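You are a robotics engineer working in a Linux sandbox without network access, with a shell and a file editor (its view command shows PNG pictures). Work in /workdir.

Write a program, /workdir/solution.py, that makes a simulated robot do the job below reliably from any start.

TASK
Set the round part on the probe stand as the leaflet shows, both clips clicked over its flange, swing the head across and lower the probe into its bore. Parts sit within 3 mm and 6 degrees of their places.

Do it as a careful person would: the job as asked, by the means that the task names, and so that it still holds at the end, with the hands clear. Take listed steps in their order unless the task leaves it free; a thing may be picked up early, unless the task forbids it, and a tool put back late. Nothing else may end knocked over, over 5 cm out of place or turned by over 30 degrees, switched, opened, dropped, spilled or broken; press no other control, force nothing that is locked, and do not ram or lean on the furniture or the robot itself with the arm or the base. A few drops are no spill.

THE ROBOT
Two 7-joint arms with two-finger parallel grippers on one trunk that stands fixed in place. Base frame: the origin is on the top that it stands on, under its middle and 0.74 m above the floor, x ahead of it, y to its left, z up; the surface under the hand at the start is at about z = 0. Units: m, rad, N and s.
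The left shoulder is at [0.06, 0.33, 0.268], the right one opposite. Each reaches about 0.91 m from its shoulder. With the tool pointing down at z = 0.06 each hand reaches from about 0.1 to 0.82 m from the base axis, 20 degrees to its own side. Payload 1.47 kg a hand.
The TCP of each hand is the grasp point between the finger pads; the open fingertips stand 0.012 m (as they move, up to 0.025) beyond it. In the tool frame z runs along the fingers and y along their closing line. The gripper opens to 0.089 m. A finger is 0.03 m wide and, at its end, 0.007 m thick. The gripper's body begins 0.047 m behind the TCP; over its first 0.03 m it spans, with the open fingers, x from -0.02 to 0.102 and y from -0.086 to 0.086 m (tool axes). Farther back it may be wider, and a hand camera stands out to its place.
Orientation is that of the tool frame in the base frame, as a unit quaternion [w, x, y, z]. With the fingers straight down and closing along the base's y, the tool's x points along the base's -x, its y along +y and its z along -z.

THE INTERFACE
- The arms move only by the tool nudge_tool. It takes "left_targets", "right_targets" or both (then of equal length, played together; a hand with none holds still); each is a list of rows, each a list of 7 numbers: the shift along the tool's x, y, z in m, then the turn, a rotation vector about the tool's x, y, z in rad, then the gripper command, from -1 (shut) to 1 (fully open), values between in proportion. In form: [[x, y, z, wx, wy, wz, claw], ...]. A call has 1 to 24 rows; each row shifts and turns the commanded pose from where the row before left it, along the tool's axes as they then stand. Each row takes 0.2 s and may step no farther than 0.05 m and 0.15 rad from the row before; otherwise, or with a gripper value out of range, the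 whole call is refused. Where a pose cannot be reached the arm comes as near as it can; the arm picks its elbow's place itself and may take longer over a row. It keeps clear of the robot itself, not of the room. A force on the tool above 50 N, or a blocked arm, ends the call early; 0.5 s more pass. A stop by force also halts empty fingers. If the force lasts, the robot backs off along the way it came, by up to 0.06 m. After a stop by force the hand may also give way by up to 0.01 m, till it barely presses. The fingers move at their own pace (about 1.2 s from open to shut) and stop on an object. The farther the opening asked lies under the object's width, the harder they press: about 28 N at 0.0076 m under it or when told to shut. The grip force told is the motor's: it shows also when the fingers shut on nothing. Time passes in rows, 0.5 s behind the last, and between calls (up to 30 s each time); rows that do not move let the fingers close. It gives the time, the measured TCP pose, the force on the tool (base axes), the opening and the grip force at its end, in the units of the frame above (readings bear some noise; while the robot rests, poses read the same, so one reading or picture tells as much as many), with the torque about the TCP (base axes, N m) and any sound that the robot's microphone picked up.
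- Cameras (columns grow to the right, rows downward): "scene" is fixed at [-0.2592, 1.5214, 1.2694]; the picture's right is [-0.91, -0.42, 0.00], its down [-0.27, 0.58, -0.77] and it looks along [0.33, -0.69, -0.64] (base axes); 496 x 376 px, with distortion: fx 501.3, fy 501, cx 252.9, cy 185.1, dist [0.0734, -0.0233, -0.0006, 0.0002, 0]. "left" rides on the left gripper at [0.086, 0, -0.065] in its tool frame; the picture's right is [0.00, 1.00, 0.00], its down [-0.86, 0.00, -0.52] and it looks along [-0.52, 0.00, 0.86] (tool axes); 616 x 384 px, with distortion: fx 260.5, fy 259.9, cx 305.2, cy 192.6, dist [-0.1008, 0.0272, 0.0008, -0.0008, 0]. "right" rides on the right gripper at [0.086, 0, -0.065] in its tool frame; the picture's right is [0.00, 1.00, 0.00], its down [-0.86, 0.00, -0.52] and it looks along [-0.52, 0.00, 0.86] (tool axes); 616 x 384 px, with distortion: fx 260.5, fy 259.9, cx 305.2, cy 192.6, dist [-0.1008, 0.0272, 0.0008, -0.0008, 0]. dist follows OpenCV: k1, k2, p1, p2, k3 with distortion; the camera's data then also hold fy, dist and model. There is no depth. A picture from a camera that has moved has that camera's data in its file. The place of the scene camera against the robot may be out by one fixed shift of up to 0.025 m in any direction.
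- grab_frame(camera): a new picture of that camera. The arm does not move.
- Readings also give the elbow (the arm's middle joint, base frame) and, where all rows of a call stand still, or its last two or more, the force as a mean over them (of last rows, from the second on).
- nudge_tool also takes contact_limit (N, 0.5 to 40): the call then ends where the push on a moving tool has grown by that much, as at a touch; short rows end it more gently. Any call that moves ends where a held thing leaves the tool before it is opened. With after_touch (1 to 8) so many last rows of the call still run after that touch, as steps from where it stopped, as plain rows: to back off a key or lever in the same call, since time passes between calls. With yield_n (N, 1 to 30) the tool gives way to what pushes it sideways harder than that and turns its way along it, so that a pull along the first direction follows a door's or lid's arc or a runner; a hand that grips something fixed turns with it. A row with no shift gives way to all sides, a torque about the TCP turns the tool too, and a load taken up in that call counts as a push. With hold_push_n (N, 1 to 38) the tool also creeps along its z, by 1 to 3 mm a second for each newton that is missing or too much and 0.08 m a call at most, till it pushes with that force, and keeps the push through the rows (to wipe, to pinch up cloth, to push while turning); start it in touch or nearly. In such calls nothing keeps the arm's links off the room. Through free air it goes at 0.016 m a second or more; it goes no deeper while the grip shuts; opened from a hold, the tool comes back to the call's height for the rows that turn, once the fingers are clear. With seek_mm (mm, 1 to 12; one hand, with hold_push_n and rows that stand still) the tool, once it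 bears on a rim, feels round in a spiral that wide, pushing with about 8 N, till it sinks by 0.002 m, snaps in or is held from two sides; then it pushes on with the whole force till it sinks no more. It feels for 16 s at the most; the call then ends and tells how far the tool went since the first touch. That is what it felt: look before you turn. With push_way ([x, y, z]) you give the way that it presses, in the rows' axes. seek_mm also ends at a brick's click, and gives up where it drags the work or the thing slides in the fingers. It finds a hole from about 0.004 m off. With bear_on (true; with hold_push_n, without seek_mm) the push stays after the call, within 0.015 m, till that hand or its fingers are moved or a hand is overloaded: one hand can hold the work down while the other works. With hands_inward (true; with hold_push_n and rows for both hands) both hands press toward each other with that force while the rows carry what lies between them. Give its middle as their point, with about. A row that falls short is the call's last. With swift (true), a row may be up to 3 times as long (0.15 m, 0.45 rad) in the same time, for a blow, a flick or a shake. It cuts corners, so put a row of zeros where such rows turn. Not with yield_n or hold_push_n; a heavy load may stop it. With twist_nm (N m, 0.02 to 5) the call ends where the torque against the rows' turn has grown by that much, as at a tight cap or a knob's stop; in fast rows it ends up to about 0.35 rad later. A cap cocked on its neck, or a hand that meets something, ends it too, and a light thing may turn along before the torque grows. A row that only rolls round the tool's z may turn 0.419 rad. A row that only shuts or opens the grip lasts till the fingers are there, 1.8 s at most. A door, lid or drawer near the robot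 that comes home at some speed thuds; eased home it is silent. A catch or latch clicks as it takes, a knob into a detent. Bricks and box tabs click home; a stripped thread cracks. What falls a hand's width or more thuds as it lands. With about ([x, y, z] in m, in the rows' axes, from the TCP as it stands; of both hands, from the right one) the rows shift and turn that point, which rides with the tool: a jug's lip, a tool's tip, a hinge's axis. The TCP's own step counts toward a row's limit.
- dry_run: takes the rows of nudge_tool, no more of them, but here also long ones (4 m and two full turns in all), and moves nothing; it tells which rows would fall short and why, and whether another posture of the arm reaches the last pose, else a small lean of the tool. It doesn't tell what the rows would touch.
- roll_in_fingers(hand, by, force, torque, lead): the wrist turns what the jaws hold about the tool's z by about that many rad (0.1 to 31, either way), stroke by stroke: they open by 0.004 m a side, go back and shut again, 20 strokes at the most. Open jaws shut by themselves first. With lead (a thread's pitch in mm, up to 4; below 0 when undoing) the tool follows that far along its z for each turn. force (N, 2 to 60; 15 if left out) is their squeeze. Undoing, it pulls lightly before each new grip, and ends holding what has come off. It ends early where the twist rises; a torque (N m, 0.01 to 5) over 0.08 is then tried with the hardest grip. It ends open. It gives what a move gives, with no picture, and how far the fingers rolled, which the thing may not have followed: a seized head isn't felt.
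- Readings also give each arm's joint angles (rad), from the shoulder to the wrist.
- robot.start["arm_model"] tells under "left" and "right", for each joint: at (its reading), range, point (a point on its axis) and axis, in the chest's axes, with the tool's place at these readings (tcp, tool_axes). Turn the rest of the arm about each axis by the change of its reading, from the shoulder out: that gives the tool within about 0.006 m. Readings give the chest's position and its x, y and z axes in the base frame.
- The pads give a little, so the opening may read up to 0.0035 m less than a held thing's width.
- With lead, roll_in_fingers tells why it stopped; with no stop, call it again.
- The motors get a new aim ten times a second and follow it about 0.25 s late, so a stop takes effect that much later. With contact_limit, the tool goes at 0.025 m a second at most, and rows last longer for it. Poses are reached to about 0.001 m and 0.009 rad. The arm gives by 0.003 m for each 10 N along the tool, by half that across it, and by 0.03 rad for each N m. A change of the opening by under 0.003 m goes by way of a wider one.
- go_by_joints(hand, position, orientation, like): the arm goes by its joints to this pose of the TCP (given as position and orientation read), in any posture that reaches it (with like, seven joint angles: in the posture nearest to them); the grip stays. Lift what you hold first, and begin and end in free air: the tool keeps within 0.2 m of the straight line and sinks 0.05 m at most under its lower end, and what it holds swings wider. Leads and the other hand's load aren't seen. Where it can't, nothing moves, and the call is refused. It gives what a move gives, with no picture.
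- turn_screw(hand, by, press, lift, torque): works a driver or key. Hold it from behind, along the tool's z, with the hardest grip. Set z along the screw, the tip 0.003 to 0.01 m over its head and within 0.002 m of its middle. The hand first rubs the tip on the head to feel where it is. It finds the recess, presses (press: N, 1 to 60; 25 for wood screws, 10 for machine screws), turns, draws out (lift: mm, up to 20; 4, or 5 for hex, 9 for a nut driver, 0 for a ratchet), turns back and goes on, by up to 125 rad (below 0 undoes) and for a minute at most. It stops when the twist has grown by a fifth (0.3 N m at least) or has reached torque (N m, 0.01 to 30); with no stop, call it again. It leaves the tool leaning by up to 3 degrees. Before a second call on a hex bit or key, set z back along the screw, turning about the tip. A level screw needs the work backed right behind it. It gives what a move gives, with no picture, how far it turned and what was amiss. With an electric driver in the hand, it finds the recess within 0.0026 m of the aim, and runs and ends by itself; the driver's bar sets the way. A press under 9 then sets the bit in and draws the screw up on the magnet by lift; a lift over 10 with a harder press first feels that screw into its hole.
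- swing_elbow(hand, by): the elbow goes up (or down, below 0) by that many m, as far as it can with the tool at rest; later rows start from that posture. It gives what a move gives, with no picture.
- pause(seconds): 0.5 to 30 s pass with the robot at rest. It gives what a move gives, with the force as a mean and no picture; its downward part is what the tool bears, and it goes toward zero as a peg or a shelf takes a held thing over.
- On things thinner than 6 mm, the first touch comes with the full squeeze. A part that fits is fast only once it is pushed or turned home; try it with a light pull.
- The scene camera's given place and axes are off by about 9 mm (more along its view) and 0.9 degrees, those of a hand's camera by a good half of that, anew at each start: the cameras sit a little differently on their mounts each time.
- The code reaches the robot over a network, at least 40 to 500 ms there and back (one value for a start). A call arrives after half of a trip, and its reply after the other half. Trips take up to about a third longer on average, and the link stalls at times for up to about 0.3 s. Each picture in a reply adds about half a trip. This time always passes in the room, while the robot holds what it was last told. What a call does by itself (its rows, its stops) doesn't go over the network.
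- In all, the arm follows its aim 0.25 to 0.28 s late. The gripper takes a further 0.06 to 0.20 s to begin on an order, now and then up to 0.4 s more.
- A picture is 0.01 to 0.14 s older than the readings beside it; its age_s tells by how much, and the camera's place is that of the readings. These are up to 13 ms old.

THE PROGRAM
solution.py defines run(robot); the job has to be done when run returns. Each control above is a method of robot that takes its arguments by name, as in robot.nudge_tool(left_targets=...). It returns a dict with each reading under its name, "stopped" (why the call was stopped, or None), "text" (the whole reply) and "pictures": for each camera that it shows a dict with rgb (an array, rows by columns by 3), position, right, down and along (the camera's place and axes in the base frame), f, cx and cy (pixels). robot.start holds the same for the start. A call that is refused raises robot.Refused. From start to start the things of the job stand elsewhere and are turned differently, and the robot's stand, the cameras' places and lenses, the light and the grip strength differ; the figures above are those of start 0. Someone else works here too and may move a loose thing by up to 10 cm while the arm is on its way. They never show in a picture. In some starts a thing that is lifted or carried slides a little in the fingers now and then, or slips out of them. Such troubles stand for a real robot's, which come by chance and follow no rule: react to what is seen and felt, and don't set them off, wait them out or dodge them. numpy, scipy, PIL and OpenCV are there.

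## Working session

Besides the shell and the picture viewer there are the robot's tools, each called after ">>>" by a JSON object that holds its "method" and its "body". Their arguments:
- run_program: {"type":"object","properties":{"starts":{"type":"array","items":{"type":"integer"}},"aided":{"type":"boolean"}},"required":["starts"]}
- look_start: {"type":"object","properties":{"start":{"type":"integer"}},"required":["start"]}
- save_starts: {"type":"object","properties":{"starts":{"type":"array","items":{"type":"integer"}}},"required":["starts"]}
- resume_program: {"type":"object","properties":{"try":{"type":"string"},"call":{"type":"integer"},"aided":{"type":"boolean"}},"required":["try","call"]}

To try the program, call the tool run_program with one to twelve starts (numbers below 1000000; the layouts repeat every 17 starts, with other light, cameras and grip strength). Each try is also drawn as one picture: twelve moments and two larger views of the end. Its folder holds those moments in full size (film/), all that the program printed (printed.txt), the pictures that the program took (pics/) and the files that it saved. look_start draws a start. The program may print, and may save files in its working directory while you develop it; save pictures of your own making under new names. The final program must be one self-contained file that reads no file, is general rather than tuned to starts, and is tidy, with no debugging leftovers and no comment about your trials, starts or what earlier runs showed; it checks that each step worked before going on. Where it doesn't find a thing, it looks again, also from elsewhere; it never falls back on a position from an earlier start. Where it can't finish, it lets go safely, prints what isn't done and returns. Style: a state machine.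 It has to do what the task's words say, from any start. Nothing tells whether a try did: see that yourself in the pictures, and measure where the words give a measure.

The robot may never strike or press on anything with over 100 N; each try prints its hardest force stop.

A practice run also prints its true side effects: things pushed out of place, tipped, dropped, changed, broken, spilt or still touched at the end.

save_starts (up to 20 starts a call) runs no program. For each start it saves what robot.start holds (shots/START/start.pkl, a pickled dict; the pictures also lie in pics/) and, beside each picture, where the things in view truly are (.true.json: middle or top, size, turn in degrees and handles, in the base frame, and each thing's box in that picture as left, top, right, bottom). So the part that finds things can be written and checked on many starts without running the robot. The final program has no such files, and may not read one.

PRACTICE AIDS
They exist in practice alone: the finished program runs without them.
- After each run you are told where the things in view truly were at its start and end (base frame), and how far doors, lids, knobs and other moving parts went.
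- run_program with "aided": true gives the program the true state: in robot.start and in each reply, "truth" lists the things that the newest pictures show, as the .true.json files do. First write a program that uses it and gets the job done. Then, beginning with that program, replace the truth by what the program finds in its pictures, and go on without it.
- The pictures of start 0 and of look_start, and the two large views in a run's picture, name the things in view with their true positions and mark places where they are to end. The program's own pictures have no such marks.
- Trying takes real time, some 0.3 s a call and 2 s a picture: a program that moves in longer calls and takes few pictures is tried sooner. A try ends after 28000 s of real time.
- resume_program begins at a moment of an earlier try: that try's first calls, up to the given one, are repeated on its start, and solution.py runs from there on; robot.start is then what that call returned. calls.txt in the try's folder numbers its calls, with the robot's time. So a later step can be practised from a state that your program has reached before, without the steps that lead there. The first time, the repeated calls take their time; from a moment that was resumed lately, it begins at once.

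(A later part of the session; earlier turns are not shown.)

```bash
cd /workdir; W=220 ./lg 026_start39 34 130 | grep -v 'STATE \(choose\|plan\|pick\|put\|recover\|check\|inspect \)' | sed 's/it found no way there; nothing moved//; s/F \[[^]]*\] gap/gap/'
```

```text
34 t97.7 go -> [118.2 229.1 95.3] gap 88.6 0.0 [ 1.3 -0.9 -0.3 3.1 -0.2 1.3 0.2]
35 PIC v010
36 t100.5 go -> [107.5 204.8 120.5] gap 88.6 0.0 [ 1.6 -0.8 -0.2 3. -0.2 1.4 1.1]
37 t103.4 go -> [ 43. 190.1 103.6] gap 88.6 0.0 [ 1.9 -0.5 0.2 2.9 -0.2 1.3 2.7]
38 PIC v011
39 t105.8 go -> [ 62.6 194.4 145.8] gap 88.6 0.0 [ 1.7 -0.6 0.2 2.8 -0.1 1.5 2.4]
40 t107.1 go -> [ 70.6 199.8 157.3] gap 88.6 0.0 [ 1.6 -0.7 0.2 2.8 -0.1 1.5 2.2]
41 t108.6 go -> [ 84.8 198.3 160.5] gap 88.6 0.1 [ 1.4 -0.7 0.1 2.8 -0.1 1.5 1.9]
41 go REFUSED  [ 0.58 -0.56 -0.16 2.98 0.18 1.26 0.37]
42 t110.9 go -> [114.2 215.6 121.8] gap 88.6 0.0 [ 1. -0.6 0. 2.9 0.1 1.4 1.1]
42 go REFUSED  [ 0.58 -0.56 -0.16 2.98 0.18 1.26 0.37]
43 t112.9 go -> [127.3 224.6 105.9] gap 88.6 0.0 [ 0.8 -0.6 -0. 2.9 0.1 1.3 0.7]
43 go REFUSED  [ 0.58 -0.56 -0.16 2.98 0.18 1.26 0.37]
44 t116.5 nudge12 [18.6 -6.1 6. ] c1.00 {lim10} -> [139.4 231.8 93.7] gap 88.6 0.0
45 PIC v012
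# glass insert q0.75 mid [112.6 230.3 7. ] tilt 0.0 axis 176 x -41/0
# plan the glass insert [264. 318.] 6.9 lean 20 20 width 52.0 lift [-0. -0. 45.] at [14.4 0. 28.9]
46 t121.7 nudge1 [0. 0. 0.] c0.35 -> [139.2 231.8 93.6] gap 60.0 0.1
47 t124.5 go -> [310.6 33.4 177.6] gap 60.0 0.1 [ 1.5 -0.6 -0.7 2.8 1.4 0.2 -0.8]
48 t127.0 go -> [119.7 225.8 108. ] gap 60.0 0.0 [ 2.4 -0.7 -1.2 2.7 2.7 -1. -1.9]
48 go REFUSED  [ 2.44 -0.64 -1.35 2.79 2.64 -0.87 -1.97]
49 t130.7 nudge12 [-0.6 -1. 32.7] c0.35 {lim10} -> [113.5 229.1 88.5] gap 60.0 0.1
50 PIC v013
51 t133.5 nudge10 [15.4 0. 42.3] c0.35 {lim4.0} -> [113.3 229.3 59. ] gap 60.0 0.1 left hand out of reach, approached as far as the arm can: row 5 (row 5: the arm would meet the robot's body; short by 
# SETBACK the fingers touched something on their way to the glass insert
52 t134.6 nudge1 [0. 0. 0.] c0.35 -> [113.3 229.2 59.1] gap 60.0 0.0
53 t137.2 nudge4 [ -6.1 0. -17. ] c0.35 {lim13.0} -> [113.9 228.8 76.7] gap 60.0 0.0
54 t138.9 nudge1 [0. 0. 0.] c1.00 -> [113.8 229. 76.6] gap 89.0 0.1
55 t140.1 go -> [113.9 229. 76.5] gap 89.0 0.0 stops so far: 1 stopped (left hand): the arm was blocked (arm near the robot's body); the commanded pose is now the measured one [ 2.4 -0.3 -1.4 2.7 3. -
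# SETBACK the arm stopped on its way (stopped (left hand): the arm was blocked (arm near the robot's body); the commanded pose is now the measured one)
56 t141.2 go -> [113.8 229. 76.5] gap 89.0 0.0 stops so far: 2 stopped (left hand): the arm was blocked (arm near the robot's body); the commanded pose is now the measured one [ 2.4 -0.3 -1.4 2.7 3. -0
# SETBACK the arm stopped on its way (stopped (left hand): the arm was blocked (arm near the robot's body); the commanded pose is now the measured one)
57 t142.8 go -> [113.5 225.5 95. ] gap 89.0 0.1 stops so far: 2 [ 2.6 -0.7 -1.4 2.7 2.6 -1. -2.1]
58 PIC v014
59 t145.4 go -> [109.6 224.3 95.3] gap 89.0 0.0 stops so far: 2 [ 2.9 -0.4 -1.3 2.8 2.7 -1. -2.9]
60 PIC v015
61 t148.4 go -> [272.2 1.8 129.5] gap 89.0 0.0 stops so far: 2 [ 1.9 -0.4 -0.9 2.7 1.8 -0. -2.7]
62 t151.4 go -> [183.7 270.5 103.9] gap 89.0 0.1 stops so far: 2 [ 0.2 -0.5 -0.3 2.9 0.2 1.3 -2.7]
63 PIC v016
# glass insert q0.63 mid [112.8 230.7 7. ] tilt 0.0 axis 134 x 161/-0
# plan the glass insert [264. 318.] 6.6 lean 60 60 width 52.0 lift [-0. -0. 45.] at [-21.1 0. 24.3]
64 t157.3 nudge1 [0. 0. 0.] c0.35 -> [184.9 270. 103.9] gap 59.8 0.1 stops so far: 2
65 t158.9 go -> [215.5 288.2 212.3] gap 59.8 0.0 stops so far: 2 [ 0.2 -0.6 -0.3 2.6 0.1 1.6 -2.6]
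66 t161.8 go -> [115.2 220.2 75.7] gap 59.8 0.0 stops so far: 2 [-0.1 0.6 1.3 2.6 -0.5 1.6 -2.7]
67 PIC v017
68 t165.6 nudge10 [-39. -0. 22.5] c0.35 {lim4.0} -> [115.9 220.7 30.8] gap 59.8 0.0 stops so far: 2
69 t167.9 nudge1 [0. 0. 0.] c-1.00 -> [116. 220.7 30.9] gap 51.2 27.5 stops so far: 2
70 PIC v018
# load [-1.7 0.3 0.6] [ 0. -0.2 0. ]
71 t171.4 nudge7 [ 39. -0. -22.5] c-1.00 {lim13.0} -> [115.1 220.6 75.7] gap 51.2 27.1 stops so far: 2
72 t173.4 go -> [119.3 206.3 83.8] gap 51.2 26.5 stops so far: 2 [-0.1 0.7 1.3 2.5 -0.5 1.7 -2.7]
72 go REFUSED  [-0.81 -0.26 0.8 2.05 0.35 1.75 -2.71]
73 t176.4 go -> [236.2 202.9 151.8] gap 51.2 27.3 stops so far: 2 [-0.4 0.2 1. 2.3 -0.1 1.7 -2.7]
74 t178.1 go -> [370.7 244.8 283.7] gap 51.2 27.2 stops so far: 2 [-0.8 -0.3 0.8 2. 0.4 1.8 -2.7]
75 t180.9 go -> [348.7 547. 332.6] gap 51.2 27.3 stops so far: 2 [-0.8 -0.2 -0.1 2. 0.4 1.6 -2.8]
76 t182.7 go -> [178.3 413. 107. ] gap 51.2 27.0 stops so far: 2 [-0.6 0.1 -0.5 2.6 0.3 1.6 -2.8]
77 t185.0 go -> [261.5 327.7 110.1] gap 51.2 26.9 stops so far: 2 [-0.5 -0.3 -0.4 2.9 0.7 1.3 -2.7]
78 PIC v019
# load [-0.1 -0.2 -0.1] [ 0. -1.5 -0. ]
79 t187.6 go -> [262. 328.4 110.9] gap 51.2 27.4 stops so far: 2 [-0.9 -0.2 -0. 2.9 0.8 1.4 -2.8]
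80 PIC v020
# load [-1.8 -0.1 2.3] [-0. -1.9 0. ]
81 t190.5 go -> [260.6 336.3 115.5] gap 51.2 27.1 stops so far: 2 [-0.2 -0.4 -0.8 2.9 0.6 1.2 -2.6]
82 t192.0 go -> [261.3 330. 113.6] gap 51.2 26.7 stops so far: 2 [ 0.1 -0.5 -1.1 2.9 0.5 1.2 -2.5]
83 PIC v021
# load [-0.7 -0.4 0.5] [ 0. -0.1 0. ]
# SETBACK the glass insert keeps sliding in the fingers
84 t194.9 go -> [223.5 326. 164.9] gap 51.2 27.4 stops so far: 2 [ 0.1 -0.6 -0.9 2.8 0.3 1.5 -2.5]
85 t196.2 go -> [227.3 381.1 220.5] gap 51.2 27.1 stops so far: 2 [-0.1 -0.6 -0.8 2.6 0.2 1.7 -2.5]
86 t198.6 go -> [300.1 270.1 247.9] gap 51.2 27.7 stops so far: 2 [-0. -0.2 0.3 2.2 0. 1.8 -2.6]
87 t200.7 go -> [180. 247.7 121.9] gap 14.9 1.3 stops so far: 2 stopped (left hand): the held thing left the tool; the commanded pose is now the measured one [-0.3 0.2 1.1 2.5 -0.2 1.6 -2.9] POSTURE [-
# SETBACK the arm stopped on its way (stopped (left hand): the held thing left the tool; the commanded pose is now the measured one)
# STATE search call 87
88 t203.1 nudge1 [0. 0. 0.] c1.00 -> [180.4 247.9 122. ] gap 88.9 0.1 heard: thud stops so far: 2
89 t205.4 go -> [290.7 193.6 127.5] gap 88.9 0.1 stops so far: 2 [-0.6 0.6 1.2 2.1 -0.3 1.7 -2.7]
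90 PIC v022
91 t209.1 go -> [225.1 162.1 285.7] gap 88.9 0.2 stops so far: 2 [-0.3 0.6 1.1 1.9 0.1 2.3 -2.8]
92 t211.8 go -> [255.9 389.1 389.2] gap 88.9 0.0 stops so far: 2 [-0.4 -0.3 -0.5 2.1 0.5 2.2 -2.7]
93 t213.8 go -> [176.2 394.6 127. ] gap 88.9 0.0 stops so far: 2 [-0.5 -0.4 -0.7 2.8 0.2 1.4 -2.7]
94 PIC v023
95 t216.6 go -> [197.5 328.7 161.1] gap 88.9 0.0 stops so far: 2 [ 0. -0.6 -0.4 2.8 0.1 1.5 -2. ]
96 t219.1 go -> [157.4 192.4 173. ] gap 88.9 0.3 stops so far: 2 [ 1.1 -0.8 0.2 2.8 -0.1 1.4 -0.6]
97 PIC v024
# SETBACK no glass insert is to be seen
# STATE search call 97
98 t226.4 go -> [320.3 422. 330.1] gap 88.9 0.1 stops so far: 2 [-0.2 -0.3 -0.4 2.1 0.3 1.8 -1.8]
99 t228.2 go -> [241.5 561.1 162.1] gap 88.9 0.0 stops so far: 2 [-0.7 -0.1 -0.7 2.5 0.6 1.4 -2.5]
100 PIC v025
101 t231.1 go -> [300.3 527.2 289.3] gap 88.9 0.0 stops so far: 2 [-0.6 -0.3 -0.4 2.2 0.3 1.6 -1.7]
102 t233.4 go -> [437.8 402.4 297. ] gap 88.9 0.0 stops so far: 2 [-0.1 -0.2 0. 2.1 -0.1 1.4 -0.6]
103 PIC v026
104 t236.3 go -> [162.4 497. 219. ] gap 88.9 0.1 stops so far: 2 [-1.1 -0.9 0. 2.7 0.1 1.4 0.4]
105 PIC v027
106 t239.3 go -> [249.7 391.9 296.6] gap 88.9 0.1 stops so far: 2 [-0.2 -0.9 -0. 2.5 -0.1 1.6 -0.7]
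107 PIC v028
108 t242.0 go -> [349. 310.2 384.3] gap 88.9 0.1 stops so far: 2 [-0.2 -0.2 0.4 1.8 -0.2 2.1 -1.4]
109 t244.6 go -> [247.7 183.5 162.1] gap 88.9 0.0 stops so far: 2 [-0.7 0.5 1.4 2.2 -0.2 1.7 -2.7]
110 PIC v029
111 t247.7 go -> [315.1 144.4 444.5] gap 88.9 0.1 stops so far: 2 [-0.3 0.6 1.4 1.2 -0. 2.6 -2.4]
112 t249.5 go -> [346.6 415.3 368.4] gap 88.9 0.1 stops so far: 2 [-0.8 0.2 0.7 1.5 -0.2 2.4 -2.5]
113 t252.0 go -> [ 72.3 577.1 359.6] gap 88.9 0.0 stops so far: 2 [-1.4 -0.1 0.1 1.9 -0.3 2.2 -2.6]
114 t254.7 go -> [-144.1 377.6 304.5] gap 88.9 0.0 stops so far: 2 [-1.8 -0.4 -0.6 2.2 -0.4 2.1 -2.7]
115 t257.2 go -> [-33.9 220.2 161.9] gap 88.9 0.1 stops so far: 2 [-2.4 -0.8 -1.2 2.6 -0.5 1.9 -2.7]
116 PIC v030
117 t260.7 go -> [ 40.8 578.7 278.8] gap 88.9 0.2 stops so far: 2 [-1.1 -0.5 -0.4 2.3 -0.2 1.7 -1.5]
118 t263.2 go -> [335. 466.6 300.7] gap 88.9 0.1 stops so far: 2 [-0.5 -0.4 0. 2.2 -0.1 1.6 -0.8]
119 t265.9 go -> [345. 88.9 296.2] gap 88.9 0.1 stops so far: 2 [ 0.2 -0.2 0.4 2.1 0.1 1.5 -0.2]
120 PIC v031
121 t270.2 go -> [299.2 255. 296.4] gap 88.9 0.1 stops so far: 2 [ 0. -0.8 0.1 2.5 0.2 1.5 1.4]
122 PIC v032
123 t274.1 go -> [367.3 86.9 240.2] gap 88.9 0.1 stops so far: 2 [ 0.8 0.2 0.3 1.9 -0.6 1.8 2.5]
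124 PIC v033
125 t277.0 go -> [332.4 328.3 296.9] gap 88.9 0.1 stops so far: 2 [-0. -0.9 -0. 2.6 0.1 1.3 2.6]
126 PIC v034
# SETBACK no glass insert is to be seen
# cpu 34
# STATE search call 126
127 t312.2 go -> [251.7 494.9 268.7] gap 88.9 0.0 stops so far: 2 [-0.4 -0.7 -0.2 2.5 -0.1 1.5 -0. ]
128 t313.5 go -> [245.5 491.2 219.4] gap 88.9 0.2 stops so far: 2 [-0.4 -0.7 -0.2 2.6 -0.1 1.4 -0. ]
129 PIC v035
130 t318.2 go -> [ 49.5 503. 161.7] gap 88.9 0.0 stops so far: 2 [-1.8 -0.4 -0.5 2.7 0.3 1.5 -2.6]
```

```bash
cd /workdir && ls && wc -l src/*.py dev/*.py && cat mk.sh && cat src/a_geom.py src/b_arm.py
```

```text
__pycache__
dev
lay
lg
mk.sh
pics
runs
shots
solution.py
src
start0
t.py
   167 src/a_geom.py
   129 src/b_arm.py
   155 src/c_things.py
    93 src/d_world.py
   257 src/e_motion.py
   322 src/f_vision.py
    58 src/g_lookout.py
   282 src/h_grasp.py
   177 src/i_fitter.py
   318 src/j_job.py
    57 dev/ba.py
    31 dev/bench.py
     9 dev/bench0.py
    26 dev/collect1.py
    34 dev/collect2.py
    13 dev/crop.py
    37 dev/dbg.py
     8 dev/held.py
    20 dev/holdset.py
    28 dev/holdtest.py
    30 dev/hook.py
    38 dev/kin0.py
    88 dev/lib0.py
    34 dev/load.py
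    23 dev/maps.py
    18 dev/meas.py
    17 dev/mklay.py
    16 dev/mos.py
    25 dev/off.py
    12 dev/phys1.py
    43 dev/physlib.py
    51 dev/plan0.py
    30 dev/plan1.py
    19 dev/probe.py
    19 dev/recal.py
    40 dev/refus.py
    13 dev/refus2.py
     5 dev/show.py
     4 dev/sub.py
    56 dev/trace.py
    13 dev/truths.py
    19 dev/view.py
    24 dev/why.py
    16 dev/x.py
  2874 total
#!/bin/bash
cd /workdir; cat src/*.py $(for f in "$@"; do echo dev/$f.py; done) > solution.py; python -m py_compile solution.py && wc -l solution.py
"""Mount the round part on the probe stand, clip it, swing the head across and lower the probe.

Units are m, rad, N and s.  A pose is a 4 x 4 matrix; unless named otherwise it is in the base frame.
"""
import contextlib
import copy
import itertools
import re
from dataclasses import dataclass, replace
from functools import cached_property

import cv2
import numpy as np
from scipy import ndimage
from scipy.linalg import block_diag
from scipy.spatial.transform import Rotation

MM = 0.001
DEG = np.pi / 180
UP = np.array([0.0, 0.0, 1.0])


class Setback(Exception):
    """A step did not work out; the state machine may try it again."""


class NoWay(Setback):
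    """The arm cannot get to a pose; another one may do."""


# ---------------------------------------------------------------- poses

def turn(axis, angle):
    """Pose(s) turned about the axis 0, 1 or 2."""
    angle = np.asarray(angle, float)
    i, j = (axis + 1) % 3, (axis + 2) % 3
    out = np.tile(np.eye(4), angle.shape + (1, 1))
    out[..., i, i] = out[..., j, j] = np.cos(angle)
    out[..., j, i] = np.sin(angle)
    out[..., i, j] = -np.sin(angle)
    return out


def shift(*offset):
    """Pose(s) shifted by three numbers or by vector(s)."""
    offset = np.asarray(offset[0] if len(offset) == 1 else offset, float)
    out = np.tile(np.eye(4), offset.shape[:-1] + (1, 1))
    out[..., :3, 3] = offset
    return out


def motion(step):
    """Pose(s) from six numbers: a shift and a rotation vector."""
    step = np.array(step, float)
    out = shift(step[..., :3])
    out[..., :3, :3] = Rotation.from_rotvec(step[..., 3:].reshape(-1, 3)).as_matrix().reshape(step.shape[:-1] + (3, 3))
    return out


def inverse(pose):
    return np.linalg.inv(pose)


def difference(start, end):
    """The six numbers that lead from one pose to another, in the first one's axes."""
    step = inverse(start) @ end
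    return np.concatenate([step[:3, 3], Rotation.from_matrix(step[:3, :3]).as_rotvec()])


def apply(pose, points):
    """Points (M x 3) carried by one pose (gives M x 3) or by N poses (gives N x M x 3)."""
    points = np.asarray(points, float)
    if points.ndim == 1:
        return pose[..., :3, :3] @ points + pose[..., :3, 3]
    return points @ np.swapaxes(pose[..., :3, :3], -1, -2) + pose[..., None, :3, 3]


def length(vectors):
    return np.sqrt(np.einsum("...i,...i", vectors, vectors))


def extent(points):
    """The lowest and the highest corner of the box round some points (M x 3)."""
    columns = np.ascontiguousarray(points.T)
    return columns.min(1, initial=np.inf), columns.max(1, initial=-np.inf)


def wrap(angle):
    return (angle + np.pi) % (2 * np.pi) - np.pi


def heading(vector):
    return np.arctan2(vector[..., 1], vector[..., 0])


def ramp(values, zero, one):
    return np.clip((values - zero) / (one - zero), 0, 1)


def circle(radius, z=0.0, count=32):
    angles = np.arange(count) * 2 * np.pi / count
    return np.stack([radius * np.cos(angles), radius * np.sin(angles), np.full(count, z)], 1)


# ---------------------------------------------------------------- shapes

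class Box:
    """A box between two corners (given in mm)."""

    def __init__(self, low, high, colour=None):
        self.low, self.high, self.colour = np.array(low) * MM, np.array(high) * MM, colour
        self.vertices = np.array(list(itertools.product(*zip(self.low, self.high))))

    def distance(self, points):
        beyond = np.maximum(self.low - points, points - self.high)
        most = np.maximum(np.maximum(beyond[..., 0], beyond[..., 1]), beyond[..., 2])
        return length(np.maximum(beyond, 0)) + np.minimum(most, 0)


class Round:
    """An upright cylinder or cone between two heights (given in mm)."""

    def __init__(self, heights, radii, colour=None, at=(0, 0)):
        self.heights, self.radii = np.array(heights) * MM, np.broadcast_to(radii, 2) * MM
        self.at, self.colour = np.array([*at, 0]) * MM, colour
        self.vertices = np.vstack([circle(r, z) for r, z in zip(self.radii, self.heights)]) + self.at

    def distance(self, points):
        z = points[..., 2]
        out = length(points[..., :2] - self.at[:2]) - np.interp(z, self.heights, self.radii)
        over = np.maximum(self.heights[0] - z, z - self.heights[1])
        return np.sqrt(np.maximum(out, 0) ** 2 + np.maximum(over, 0) ** 2) + np.minimum(np.maximum(out, over), 0)


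class Shape:
    """A rigid body made of convex pieces."""

    def __init__(self, *pieces):
        self.pieces = pieces
        self.vertices = np.vstack([piece.vertices for piece in pieces])
        self.middle = (self.vertices.min(0) + self.vertices.max(0)) / 2
        self.reach = length(self.vertices - self.middle).max()
        self.bounds = np.array([[piece.vertices.min(0), piece.vertices.max(0)] for piece in pieces])
        self.core = np.vstack([0.4 * p.vertices[::len(p.vertices) // 8] + 0.6 * p.vertices.mean(0) for p in pieces])

    def distance(self, pose, points, horizon):
        """Distance of points (M x 3) from the body; those beyond the horizon read as the horizon."""
        out = np.full(len(points), horizon)
        near = length(points - apply(pose, self.middle)) < self.reach + horizon
        if near.any():
            local = (points[near] - pose[:3, 3]) @ pose[:3, :3]
            low, high = extent(local)
            gaps = length(np.maximum(np.maximum(self.bounds[:, 0] - high, low - self.bounds[:, 1]), 0))
            out[near] = np.min([out[near]] + [p.distance(local) for p, gap in zip(self.pieces, gaps) if gap < horizon], 0)
        return out


def spheres(*chains):
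    """Rows of centre and radius from chains of (from, to, radius, count), given in mm."""
    return np.array([[*centre, radius] for start, end, radius, count in chains
                     for centre in np.linspace(start, end, count)]) * MM



def lowest(poses, body):
    """How high a body of spheres is over the table at each of some poses."""
    return (poses[..., 2, :3] @ body[:, :3].T - body[:, 3]).min(-1) + poses[..., 2, 3]

# ---------------------------------------------------------------- the robot's build

FULL_GAP = 0.0888
PAD_HALF_WIDTH, PAD_LENGTH, PAD_THICKNESS = 0.015, 0.038, 0.007
UPPER_ARM, FOREARM, WRIST = (0.0525, 0, 0.293), (-0.0775, 0, 0.3425), (-0.076, 0, 0.247)
HAND_BODY = spheres(((14, -42, -57), (14, 42, -57), 14, 5), ((-14, -42, -57), (-14, 42, -57), 14, 5),
                    ((0, -24, -85), (0, 24, -85), 32, 3), ((0, -16, -120), (0, 16, -120), 36, 2),
                    ((-45, 0, -90), (-45, 0, -106), 20, 2), ((92, 0, -78), (92, 0, -78), 23, 1),
                    ((70, 0, -100), (50, 0, -113), 12, 2))
LINKS = {1: spheres(((0, 10, 0), (0, -75, 0), 47, 3), ((0, -80, 50), (0, -75, 105), 42, 2),
                    ((0, -35, 120), (0, 0, 125), 45, 2), ((0, 0, 165), (0, 0, 200), 45, 2)),
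         2: spheres(((-35, -12, -60), (0, -35, 0), 45, 3)),
         3: spheres(((0, 10, 0), (0, 80, 0), 43, 3), ((-25, 75, 35), (-70, 65, 100), 40, 3),
                    ((-77, 20, 120), (-77, 0, 185), 40, 3)),
         4: spheres(((0, 10, -135), (0, 60, -85), 35, 3), ((0, 65, -45), (0, 65, 0), 34, 2)),
         5: spheres(((0, 25, 0), (0, -40, 0), 37, 3), ((-38, -20, 0), (-38, -20, 35), 36, 2),
                    ((-76, 0, -3), (-76, 0, 95), 40, 4))}
PEDESTAL = Shape(Round((0, 12), 64), Round((12, 270), (46, 52)), Box((-85, -25, 10), (-40, 25, 50)))
MAST = Shape(Round((0, 110), 52), Box((-145, -35, 85), (85, 35, 125)), Box((-70, -20, 120), (20, 20, 330)),
             Box((-120, -20, 330), (-30, 20, 540)), Box((-180, -20, 540), (-80, 20, 800)))


def fingertip(gap):
    """How far the fingertips stand beyond the TCP: the fingers swing on parallel links."""
    return np.sqrt(0.055 ** 2 - (gap / 2 - 0.0089) ** 2) - 0.030


def finger_spheres(gap, fine=False):
    """Both fingers with their knuckles; the fine model follows the pads to about a millimetre."""
    y, z = gap / 2 / MM, fingertip(gap) / MM
    chains = [((-7, y + 11, z - 43), (7, y + 11, z - 43), 10, 2),
              ((0, y + 26, z - 58), (0, 50 + 0.62 * y, z - 72), 13, 2)]
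    if fine:
        chains += [((-12, y + 3.5, z - back), (12, y + 3.5, z - back), 3.5, 7) for back in (3.5, 8, 13, 19, 26, 33)]
        chains += [((-14, y + out, z - 1), (14, y + out, z - 1), 1, 7) for out in (1, 6)]
        chains += [((x, y + 9, z - 9), (x, y + 9, z - 30), 4, 4) for x in (-5, 5)]
    else:
        chains += [((x, y + 5, z - 7), (x, y + 5, z - 27), 9, 3) for x in (-8, 8)]
    one = spheres(*chains)
    return np.vstack([one, one * [1, -1, 1, 1]])


def hand_spheres(gap):
    return np.vstack([HAND_BODY, finger_spheres(gap)])


class Kinematics:
    """One arm: seven joints that turn in turn about z and y when it stands straight up."""

    def __init__(self, model, chest):
        self.shoulder = np.array(model["point"][0]) + chest
        self.sense = np.where(np.arange(7) % 2, 1, np.sign(model["axis"][0][2]))
        self.low, self.high = np.array(model["range"]).T
        self.base = shift(self.shoulder * [1, 1, 0])
        self.owner = np.concatenate([np.full(len(s), joint) for joint, s in LINKS.items()])

    def frames(self, joints):
        """The frames of the first six links and of the tool (N x 7 x 4 x 4)."""
        joints = np.atleast_2d(joints) * self.sense
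        offsets = {0: self.shoulder, 2: UPPER_ARM, 4: FOREARM, 6: WRIST}
        frame, out = np.eye(4), []
        for j in range(7):
            step = turn(1 if j % 2 else 2, joints[:, j] + (np.pi if j == 6 else 0))
            if j == 2:
                frame = frame @ step @ shift(offsets[j])
            else:
                frame = frame @ shift(offsets[j]) @ step if j in offsets else frame @ step
            out.append(frame)
        return np.stack(out, 1)

    def postures(self, pose, last=np.linspace(-2.9, 2.9, 88)):
        """The postures that reach a tool pose, for a row of angles of the last joint."""
        hand = pose @ turn(2, np.pi - last * self.sense[6])
        to_wrist = apply(hand, -np.array(WRIST)) - self.shoulder
        hand, hinge = hand[:, :3, :3], hand[:, :3, 1]
        upper, fore = length(UPPER_ARM), length(FOREARM)
        straight = np.arctan2(UPPER_ARM[0], UPPER_ARM[2]) - np.arctan2(FOREARM[0], FOREARM[2])
        found = []
        with np.errstate(invalid="ignore"):
            elbow = straight + np.arccos((length(to_wrist) ** 2 - upper ** 2 - fore ** 2) / (2 * upper * fore))
            unbend = turn(1, -elbow)[:, :3, :3]
            local = unbend @ UPPER_ARM + FOREARM
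            flat = to_wrist - (to_wrist * hinge).sum(1, keepdims=True) * hinge
            span = length(flat)[:, None]
            cosine = local[:, 2:] / span
            for side in (1, -1):
                z = (cosine * flat + side * np.sqrt(1 - cosine ** 2) * np.cross(hinge, flat)) / span
                x = (to_wrist - local[:, 2:] * z) / local[:, :1]
                forearm = np.stack([x, np.cross(z, x), z], 2)
                arm, wrist = forearm @ unbend, forearm.transpose(0, 2, 1) @ hand
                for way in (1, -1):
                    found.append(np.stack([
                        heading(way * arm[:, :, 2]), way * np.arccos(np.clip(arm[:, 2, 2], -1, 1)),
                        np.arctan2(way * arm[:, 2, 1], -way * arm[:, 2, 0]), elbow,
                        np.arctan2(-wrist[:, 0, 1], wrist[:, 1, 1]), np.arctan2(-wrist[:, 2, 0], wrist[:, 2, 2]),
                        last * self.sense[6]], 1) * self.sense)
            found = np.concatenate(found)
            return found[self.slack(found) > 0.02]

    def slack(self, joints):
        """How far the joints are from the nearest end of their ranges."""
        return np.minimum(joints - self.low, self.high - joints).min(-1)

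    def link_spheres(self, frames):
        """Centres (N x M x 3) and radii of the spheres that fill the links."""
        centres = np.concatenate([apply(frames[:, joint], s[:, :3]) for joint, s in LINKS.items()], 1)
        return centres, np.concatenate([s[:, 3] for s in LINKS.values()])

    def pedestal_room(self, centres, radii):
        return (PEDESTAL.pieces[1].distance(centres - self.base[:3, 3]) - radii).min(-1)

    def hand_room(self, poses, hand):
        """Room to spare between the hand and the pedestal.  The controller keeps a berth, less for the fingers."""
        return self.pedestal_room(apply(poses, hand[:, :3]), hand[:, 3] + np.where(hand[:, 2] > -0.03, 0.014, 0.024))

    def self_room(self, frames, hand):
        """Room to spare between the outer end of the arm and its own pedestal and upper links."""
        centres, radii = self.link_spheres(frames)
        wrist = self.owner >= 4
        room = np.minimum(self.hand_room(frames[:, 6], hand), self.pedestal_room(centres[:, wrist], radii[wrist] + 0.028))
        centres = np.concatenate([centres, apply(frames[:, 6], hand[:, :3])], 1)
        radii = np.concatenate([radii, hand[:, 3]])
        owner = np.concatenate([self.owner, np.full(len(hand), 6)])
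        for first, second in ((owner <= 2, owner >= 4), (owner == 3, owner == 6)):
            a, b = centres[:, first], centres[:, second]
            square = (a * a).sum(-1)[:, :, None] + (b * b).sum(-1)[:, None] - 2 * a @ b.transpose(0, 2, 1)
            room = np.minimum(room, (np.sqrt(square) - radii[first, None] - radii[second]).min((1, 2)) - 0.03)
        return room
```

```bash
cd /workdir && cat src/c_things.py src/d_world.py
```

```text
# ---------------------------------------------------------------- the things of the job

@dataclass(eq=False)
class Kind:
    """What a thing of the job looks like and where the fingers take it.  Its z axis is its own upright."""
    name: str
    shape: Shape
    hint: dict = None       # colour: points round the anchor that show it, however the thing is turned
    samples: dict = None    # colour: points of the thing's own frame that show it
    marks: tuple = ()       # flat circles that show from above
    anchor: float = 0.0     # height of a point on the axis; things that may lie any way have one
    waists: tuple = ()      # the pieces that the fingers can take; only the first will do for seating it
    is_round: bool = False
    count: int = 1


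@dataclass(eq=False)
class Thing:
    kind: Kind
    pose: np.ndarray
    quality: float = 1.0    # how well it fitted the pictures
    troubles: int = 0       # how often it could not be moved as planned

    @property
    def middle(self):
        return self.pose[:3, :3] @ self.kind.shape.middle + self.pose[:3, 3]

    def distance(self, points, horizon=0.08):
        return self.kind.shape.distance(self.pose, points, horizon)

    @property
    def is_upright(self):
        return self.pose[2, 2] > np.cos(15 * DEG)

    def overlaps(self, other):
        return (other.distance(apply(self.pose, self.kind.shape.core)) < 0).any()


def rings(*rows):
    """Points on circles given as (radius in mm, height in mm, count)."""
    return np.vstack([circle(radius * MM, z * MM, count) for radius, z, count in rows])


def lattice(xs, ys, zs):
    return np.array(list(itertools.product(xs, ys, zs))) * MM


def ball(radius):
    """A middle and six points round it, at a radius in mm."""
    return np.vstack([np.zeros(3), np.eye(3), -np.eye(3)]) * radius * MM


def mark(radius, z, colour, at=(0, 0)):
    return Round((z, z), radius, colour, at)


STAGE_TOP, RECESS_FLOOR, HOLDER_TOP, PEG_LENGTH = 0.040, 0.035, 0.020, 0.012
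PIN_HOLES = ((35.6, 0), (-25.2, 25.2), (-25.2, -25.2))
SOCKETS = ((0, 50), (0, -50))
HOLDER_HOLES = ((-29.5, -46), (-29.5, 0), (-29.5, 46), (36.4, -30), (36.4, 30))

STAND = Kind(
    "stand",
    Shape(Box((-54, -66, 20), (54, 66, 40)), Box((-67, -76, 0), (80, 76, 20)), Box((80, -68, 0), (110, 68, 20)),
          Box((110, -55, 0), (140, 55, 20)), Box((140, -42, 0), (166, 42, 20)), Round((20, 36), 32, at=(122, 0)),
          Round((36, 237), 24, at=(122, 0)), Round((113, 128), 30, at=(122, 0))),
    hint={"pale": rings((13, 35, 8)), "slate": rings((42, 40, 12))},
    samples={"pale": np.vstack([rings((18, 35, 8)), lattice([72], [-62, -35, 35, 62], [20])]),
             "slate": np.vstack([lattice([-48, 48], [-45, -20, 20, 45], [40]), lattice([-25, 25], [-60, 60], [40])]),
             "dark": np.array([(*at, 40) for at in PIN_HOLES + SOCKETS]) * MM},
    marks=(mark(22, 34.8, "pale"), mark(27, 40, "dark"), *(mark(4.6, 40, "dark", at) for at in PIN_HOLES),
           *(mark(6.65, 40, "pale", at) for at in SOCKETS), *(mark(4.4, 40, "dark", at) for at in SOCKETS),
           *(mark(3, 40, "pale", at) for at in itertools.product((-45, 45), (-57, 57)))))

COLUMN, KNOB = shift(0.122, 0, 0), Round((226, 256), 15, at=(0, 122))
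PARKED, ASIDE, ACROSS, STROKE = 0.0, 40 * DEG, 90 * DEG, 0.050
HEAD = Kind(
    "head",
    Shape(Box((-27, -27, 176), (27, 27, 228)), Box((-13, 25, 186), (13, 100, 218)),
          Box((-68, 96, 175), (22, 148, 226), "pale"), Round((137, 176), 25, at=(-42, 122)),
          Round((135, 176), 9, at=(0, 122)), Round((112, 135), 3, at=(0, 122)), KNOB),
    samples={"pale": lattice([-63, -45, -28], [101, 122, 143], [226]),
             "dark": rings((10, 250, 8)) + KNOB.at, "slate": lattice([-8, 8], [40, 60, 80], [218])})

HOLDER = Kind(
    "holder", Shape(Box((-52, -65, 0), (52, 65, 20), "dark")),
    hint={"dark": rings((20, 20, 6), (45, 20, 12)), "table": rings((95, 0, 12))},
    samples={"dark": lattice([-47, 0, 47], [-60, -20, 20, 60], [20]),
             "table": np.vstack([lattice([-60, 60], [-45, 0, 45], [10]), lattice([-35, 0, 35], [-73, 73], [10])]),
             "pit": np.array([(*at, 20) for at in HOLDER_HOLES]) * MM},
    marks=tuple(mark(5, 20, "dark", at) for at in HOLDER_HOLES))

GLASS_RING = Round((0, 14), 26, "dark")
GLASS_LOOK = {"dark": rings((24.2, 13, 16)), "glass": rings((8, 14, 4), (17, 14, 8)), "light": rings((36, 7, 8))}
GLASS = Kind("glass insert", Shape(GLASS_RING), GLASS_LOOK, GLASS_LOOK, marks=(mark(22.3, 14, "light"),),
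             waists=(GLASS_RING,), is_round=True)

FLANGE, BOSS = Round((0, 8), 29), Round((8, 24), 18.3, "pale")
PART_LOOK = {"pale": rings((25.5, 8, 12), (14, 24, 8)), "dull": rings((36, 4, 12))}
PART = Kind("round part", Shape(FLANGE, mark(29, 8, "pale"), BOSS), PART_LOOK, PART_LOOK,
            marks=(mark(18.3, 24, "pale"), mark(10, 24, "dark")), waists=(BOSS,), is_round=True)

PIN_BODY = Round((12, 30), 6, "brass")
PIN = Kind("centring pin", Shape(Round((0, 12), 4, "brass"), PIN_BODY, Round((30, 37), (6, 3.5), "brass")),
           hint={"brass": ball(4)},
           samples={"brass": rings((2.5, 1.5, 4), (2.5, 7, 3), (4.5, 14, 5), (4.5, 21, 5), (4.5, 29, 5), (2, 35.5, 4))},
           anchor=0.021, waists=(PIN_BODY,), is_round=True, count=3)

SHANK, CAP = Round((12, 30), 6.25, "steel"), Round((33, 48), 8, "red")
CLIP = Kind("clip", Shape(Round((0, 12), 4, "steel"), SHANK, Box((-6, -6, 30), (27, 6, 33), "red"), CAP),
            hint={"red": ball(6)},
            samples={"red": np.vstack([rings((6.5, 35, 6), (6.5, 46.5, 6)), lattice([13, 19, 25], [-4.5, 4.5], [31.5])]),
                     "other": rings((2.5, 1.5, 3), (2.5, 7, 3), (4.5, 14, 4), (4.5, 22, 4))},
            anchor=0.040, waists=(CAP, SHANK), count=2)


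@dataclass(eq=False)
class Seat:
    """A place for a thing to go."""
    name: str
    kind: Kind
    pose: np.ndarray
    depth: float = 0.0      # how far above its place the thing may meet a rim
    drop: float = 0.0       # how much of that depth it may slide down by itself
    any_spin: bool = True
    clicks: bool = False
    thing: Thing = None     # what has been seen to sit in it

    def is_met_by(self, pose):
        middle = shift(self.kind.shape.middle)
        off = difference(self.pose @ middle, pose @ middle)
        return length(off[:3]) < 2.5 * MM and length(off[3:5]) < 5.5 * DEG and (self.any_spin or abs(off[5]) < 4.5 * DEG)

    def is_taken_by(self, thing):
        return thing.distance(apply(self.pose, [[0, 0, self.depth + 5 * MM]]))[0] < 3 * MM


def holes_of(holder, kind):
    return [Seat("the holder", kind, holder.pose @ shift(x * MM, y * MM, HOLDER_TOP - PEG_LENGTH), PEG_LENGTH, 6 * MM)
            for x, y in HOLDER_HOLES]


def leaflet(stand):
    """The seats on the stand, in the order in which the leaflet fills them."""
    def on_stage(at, z):
        return stand @ shift(at[0] * MM, at[1] * MM, z)

    floor = STAGE_TOP - PEG_LENGTH
    return [Seat("the glass insert", GLASS, on_stage((0, 0), RECESS_FLOOR), STAGE_TOP - RECESS_FLOOR),
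            *(Seat(f"centring pin {k + 1}", PIN, on_stage(at, floor), PEG_LENGTH, 6 * MM) for k, at in enumerate(PIN_HOLES)),
            Seat("the round part", PART, on_stage((0, 0), RECESS_FLOOR + 0.014), 0.016),
            *(Seat(f"the {side} clip", CLIP, on_stage(at, floor) @ turn(2, heading(-np.array(at))), PEG_LENGTH, any_spin=False, clicks=True)
              for side, at in zip(("left", "right"), SOCKETS))]


# ---------------------------------------------------------------- the known world

class Clutter:
    """Whatever else stands on the table, as heights over a grid; what has not been seen counts as full."""

    CELL, CORNER, CELLS = 0.006, np.array([-0.24, -0.3, 0.0]), (176, 236, 62)
    TALLEST = 0.276         # of the leaflets
    KIT_HEIGHT = 0.084      # of the parts and fixtures of other jobs
    STEEPEST = 2.2          # slope of a leaflet, which leans away from the robot

    def __init__(self):
        self.ground = self.CORNER + self.CELL * np.moveaxis(np.indices(self.CELLS[:2] + (1,))[..., 0], 0, -1)
        self.heights = np.full(self.CELLS[:2], self.TALLEST)
        self.rebuild()

    def carve(self, picture):
        """Whatever lies on a line of sight to bare table is empty."""
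        bare = (picture.colours["table"] > 0.5).astype(np.uint8)
        bare = cv2.dilate(cv2.erode(bare, np.ones((5, 5))), np.ones((3, 3)))
        for z in np.concatenate([np.arange(0, 8), np.arange(8, self.TALLEST / self.CELL, 2)]) * self.CELL:
            higher = self.heights > z
            pixels = (picture.project(self.ground[higher] + z * UP) + 0.5).clip(0, picture.camera.size - 1).astype(int)
            self.heights[higher] = np.where(bare[pixels[:, 1], pixels[:, 0]], z, self.heights[higher])

    def make_room(self, thing):
        """A thing that is known by its shape is no clutter."""
        near = thing.distance((self.ground + 5 * MM * UP).reshape(-1, 3)) < 0.016
        self.heights[near.reshape(self.heights.shape)] = 0

    def leaflet_faces(self, heights):
        """Heights that cover the leaflets.  Their ends overhang, so each rises from its foot whatever shows under it."""
        tall = ndimage.binary_opening((heights > 2 * self.KIT_HEIGHT) & (self.ground[..., 0] > 0.25), np.ones((9, 9)))
        foot = ndimage.binary_dilation(tall, np.ones((1, 3)), 25, mask=heights > 0)
        foot = ndimage.binary_dilation(foot, np.ones((3, 3)), 8, mask=heights > 0)
        faces = np.zeros_like(heights)
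        for behind in range(36):
            faces[behind:][foot[:len(foot) - behind]] = self.STEEPEST * (behind + 2) * self.CELL
        return ndimage.maximum_filter1d(faces, 5).clip(0, self.TALLEST)

    def rebuild(self):
        """Work out the distances anew.  Low, narrow strips are tape; narrow slits come from green in drawings."""
        heights = np.where(self.heights > 0.015, self.heights, ndimage.grey_opening(self.heights, (3, 3)))
        heights = ndimage.grey_closing(heights, (5, 5))
        heights = np.maximum(np.minimum(heights, self.KIT_HEIGHT), self.leaflet_faces(heights))
        free = np.arange(self.CELLS[2]) * self.CELL >= heights[..., None] - MM
        self.field = (ndimage.distance_transform_edt(free) * self.CELL - 3 * MM).astype(np.float32)

    def distance(self, points):
        return ndimage.map_coordinates(self.field, ((points - self.CORNER) / self.CELL).T, order=1, mode="nearest")


class World:
    """The table, the things whose places are known, and the clutter."""

    FAR_SIDE, RIGHT_SIDE = 0.72, -0.24      # beyond these are the wall and the other arm

    def __init__(self, base):
        self.things = [Thing(Kind("mast", MAST), np.eye(4)), Thing(Kind("pedestal", PEDESTAL), base)]
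        self.clutter = Clutter()
        self.snags = []     # tool poses at which something went wrong

    def update_clutter(self, pictures):
        for picture in pictures:
            self.clutter.carve(picture)
        for thing in self.things:
            self.clutter.make_room(thing)
        self.clutter.rebuild()

    def altered(self, without=(), added=()):
        """The same world with some things taken out or put in."""
        other = copy.copy(self)
        other.things = [thing for thing in self.things if thing not in without] + list(added)
        return other

    def distance(self, points, horizon=0.09):
        """Distance of points (... x 3) from everything that stands on the table."""
        flat = points.reshape(-1, 3)
        out = np.minimum(self.clutter.distance(flat), np.minimum(self.FAR_SIDE - flat[:, 0], flat[:, 1] - self.RIGHT_SIDE))
        middles = np.array([thing.middle for thing in self.things])
        for thing, gap in zip(self.things, length(middles - middles.clip(*extent(flat)))):
            if gap < thing.kind.shape.reach + horizon:
                out = np.minimum(out, thing.distance(flat, horizon))
        return out.reshape(points.shape[:-1])

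    def room_round(self, centres, radii):
        """The least room round each set of spheres (... x M)."""
        return (self.distance(centres, radii.max() + 0.03) - radii).min(-1)

    def clearance(self, poses, body):
        """The least room round a body of spheres at each of some poses."""
        return self.room_round(apply(poses, body[:, :3]), body[:, 3])
```

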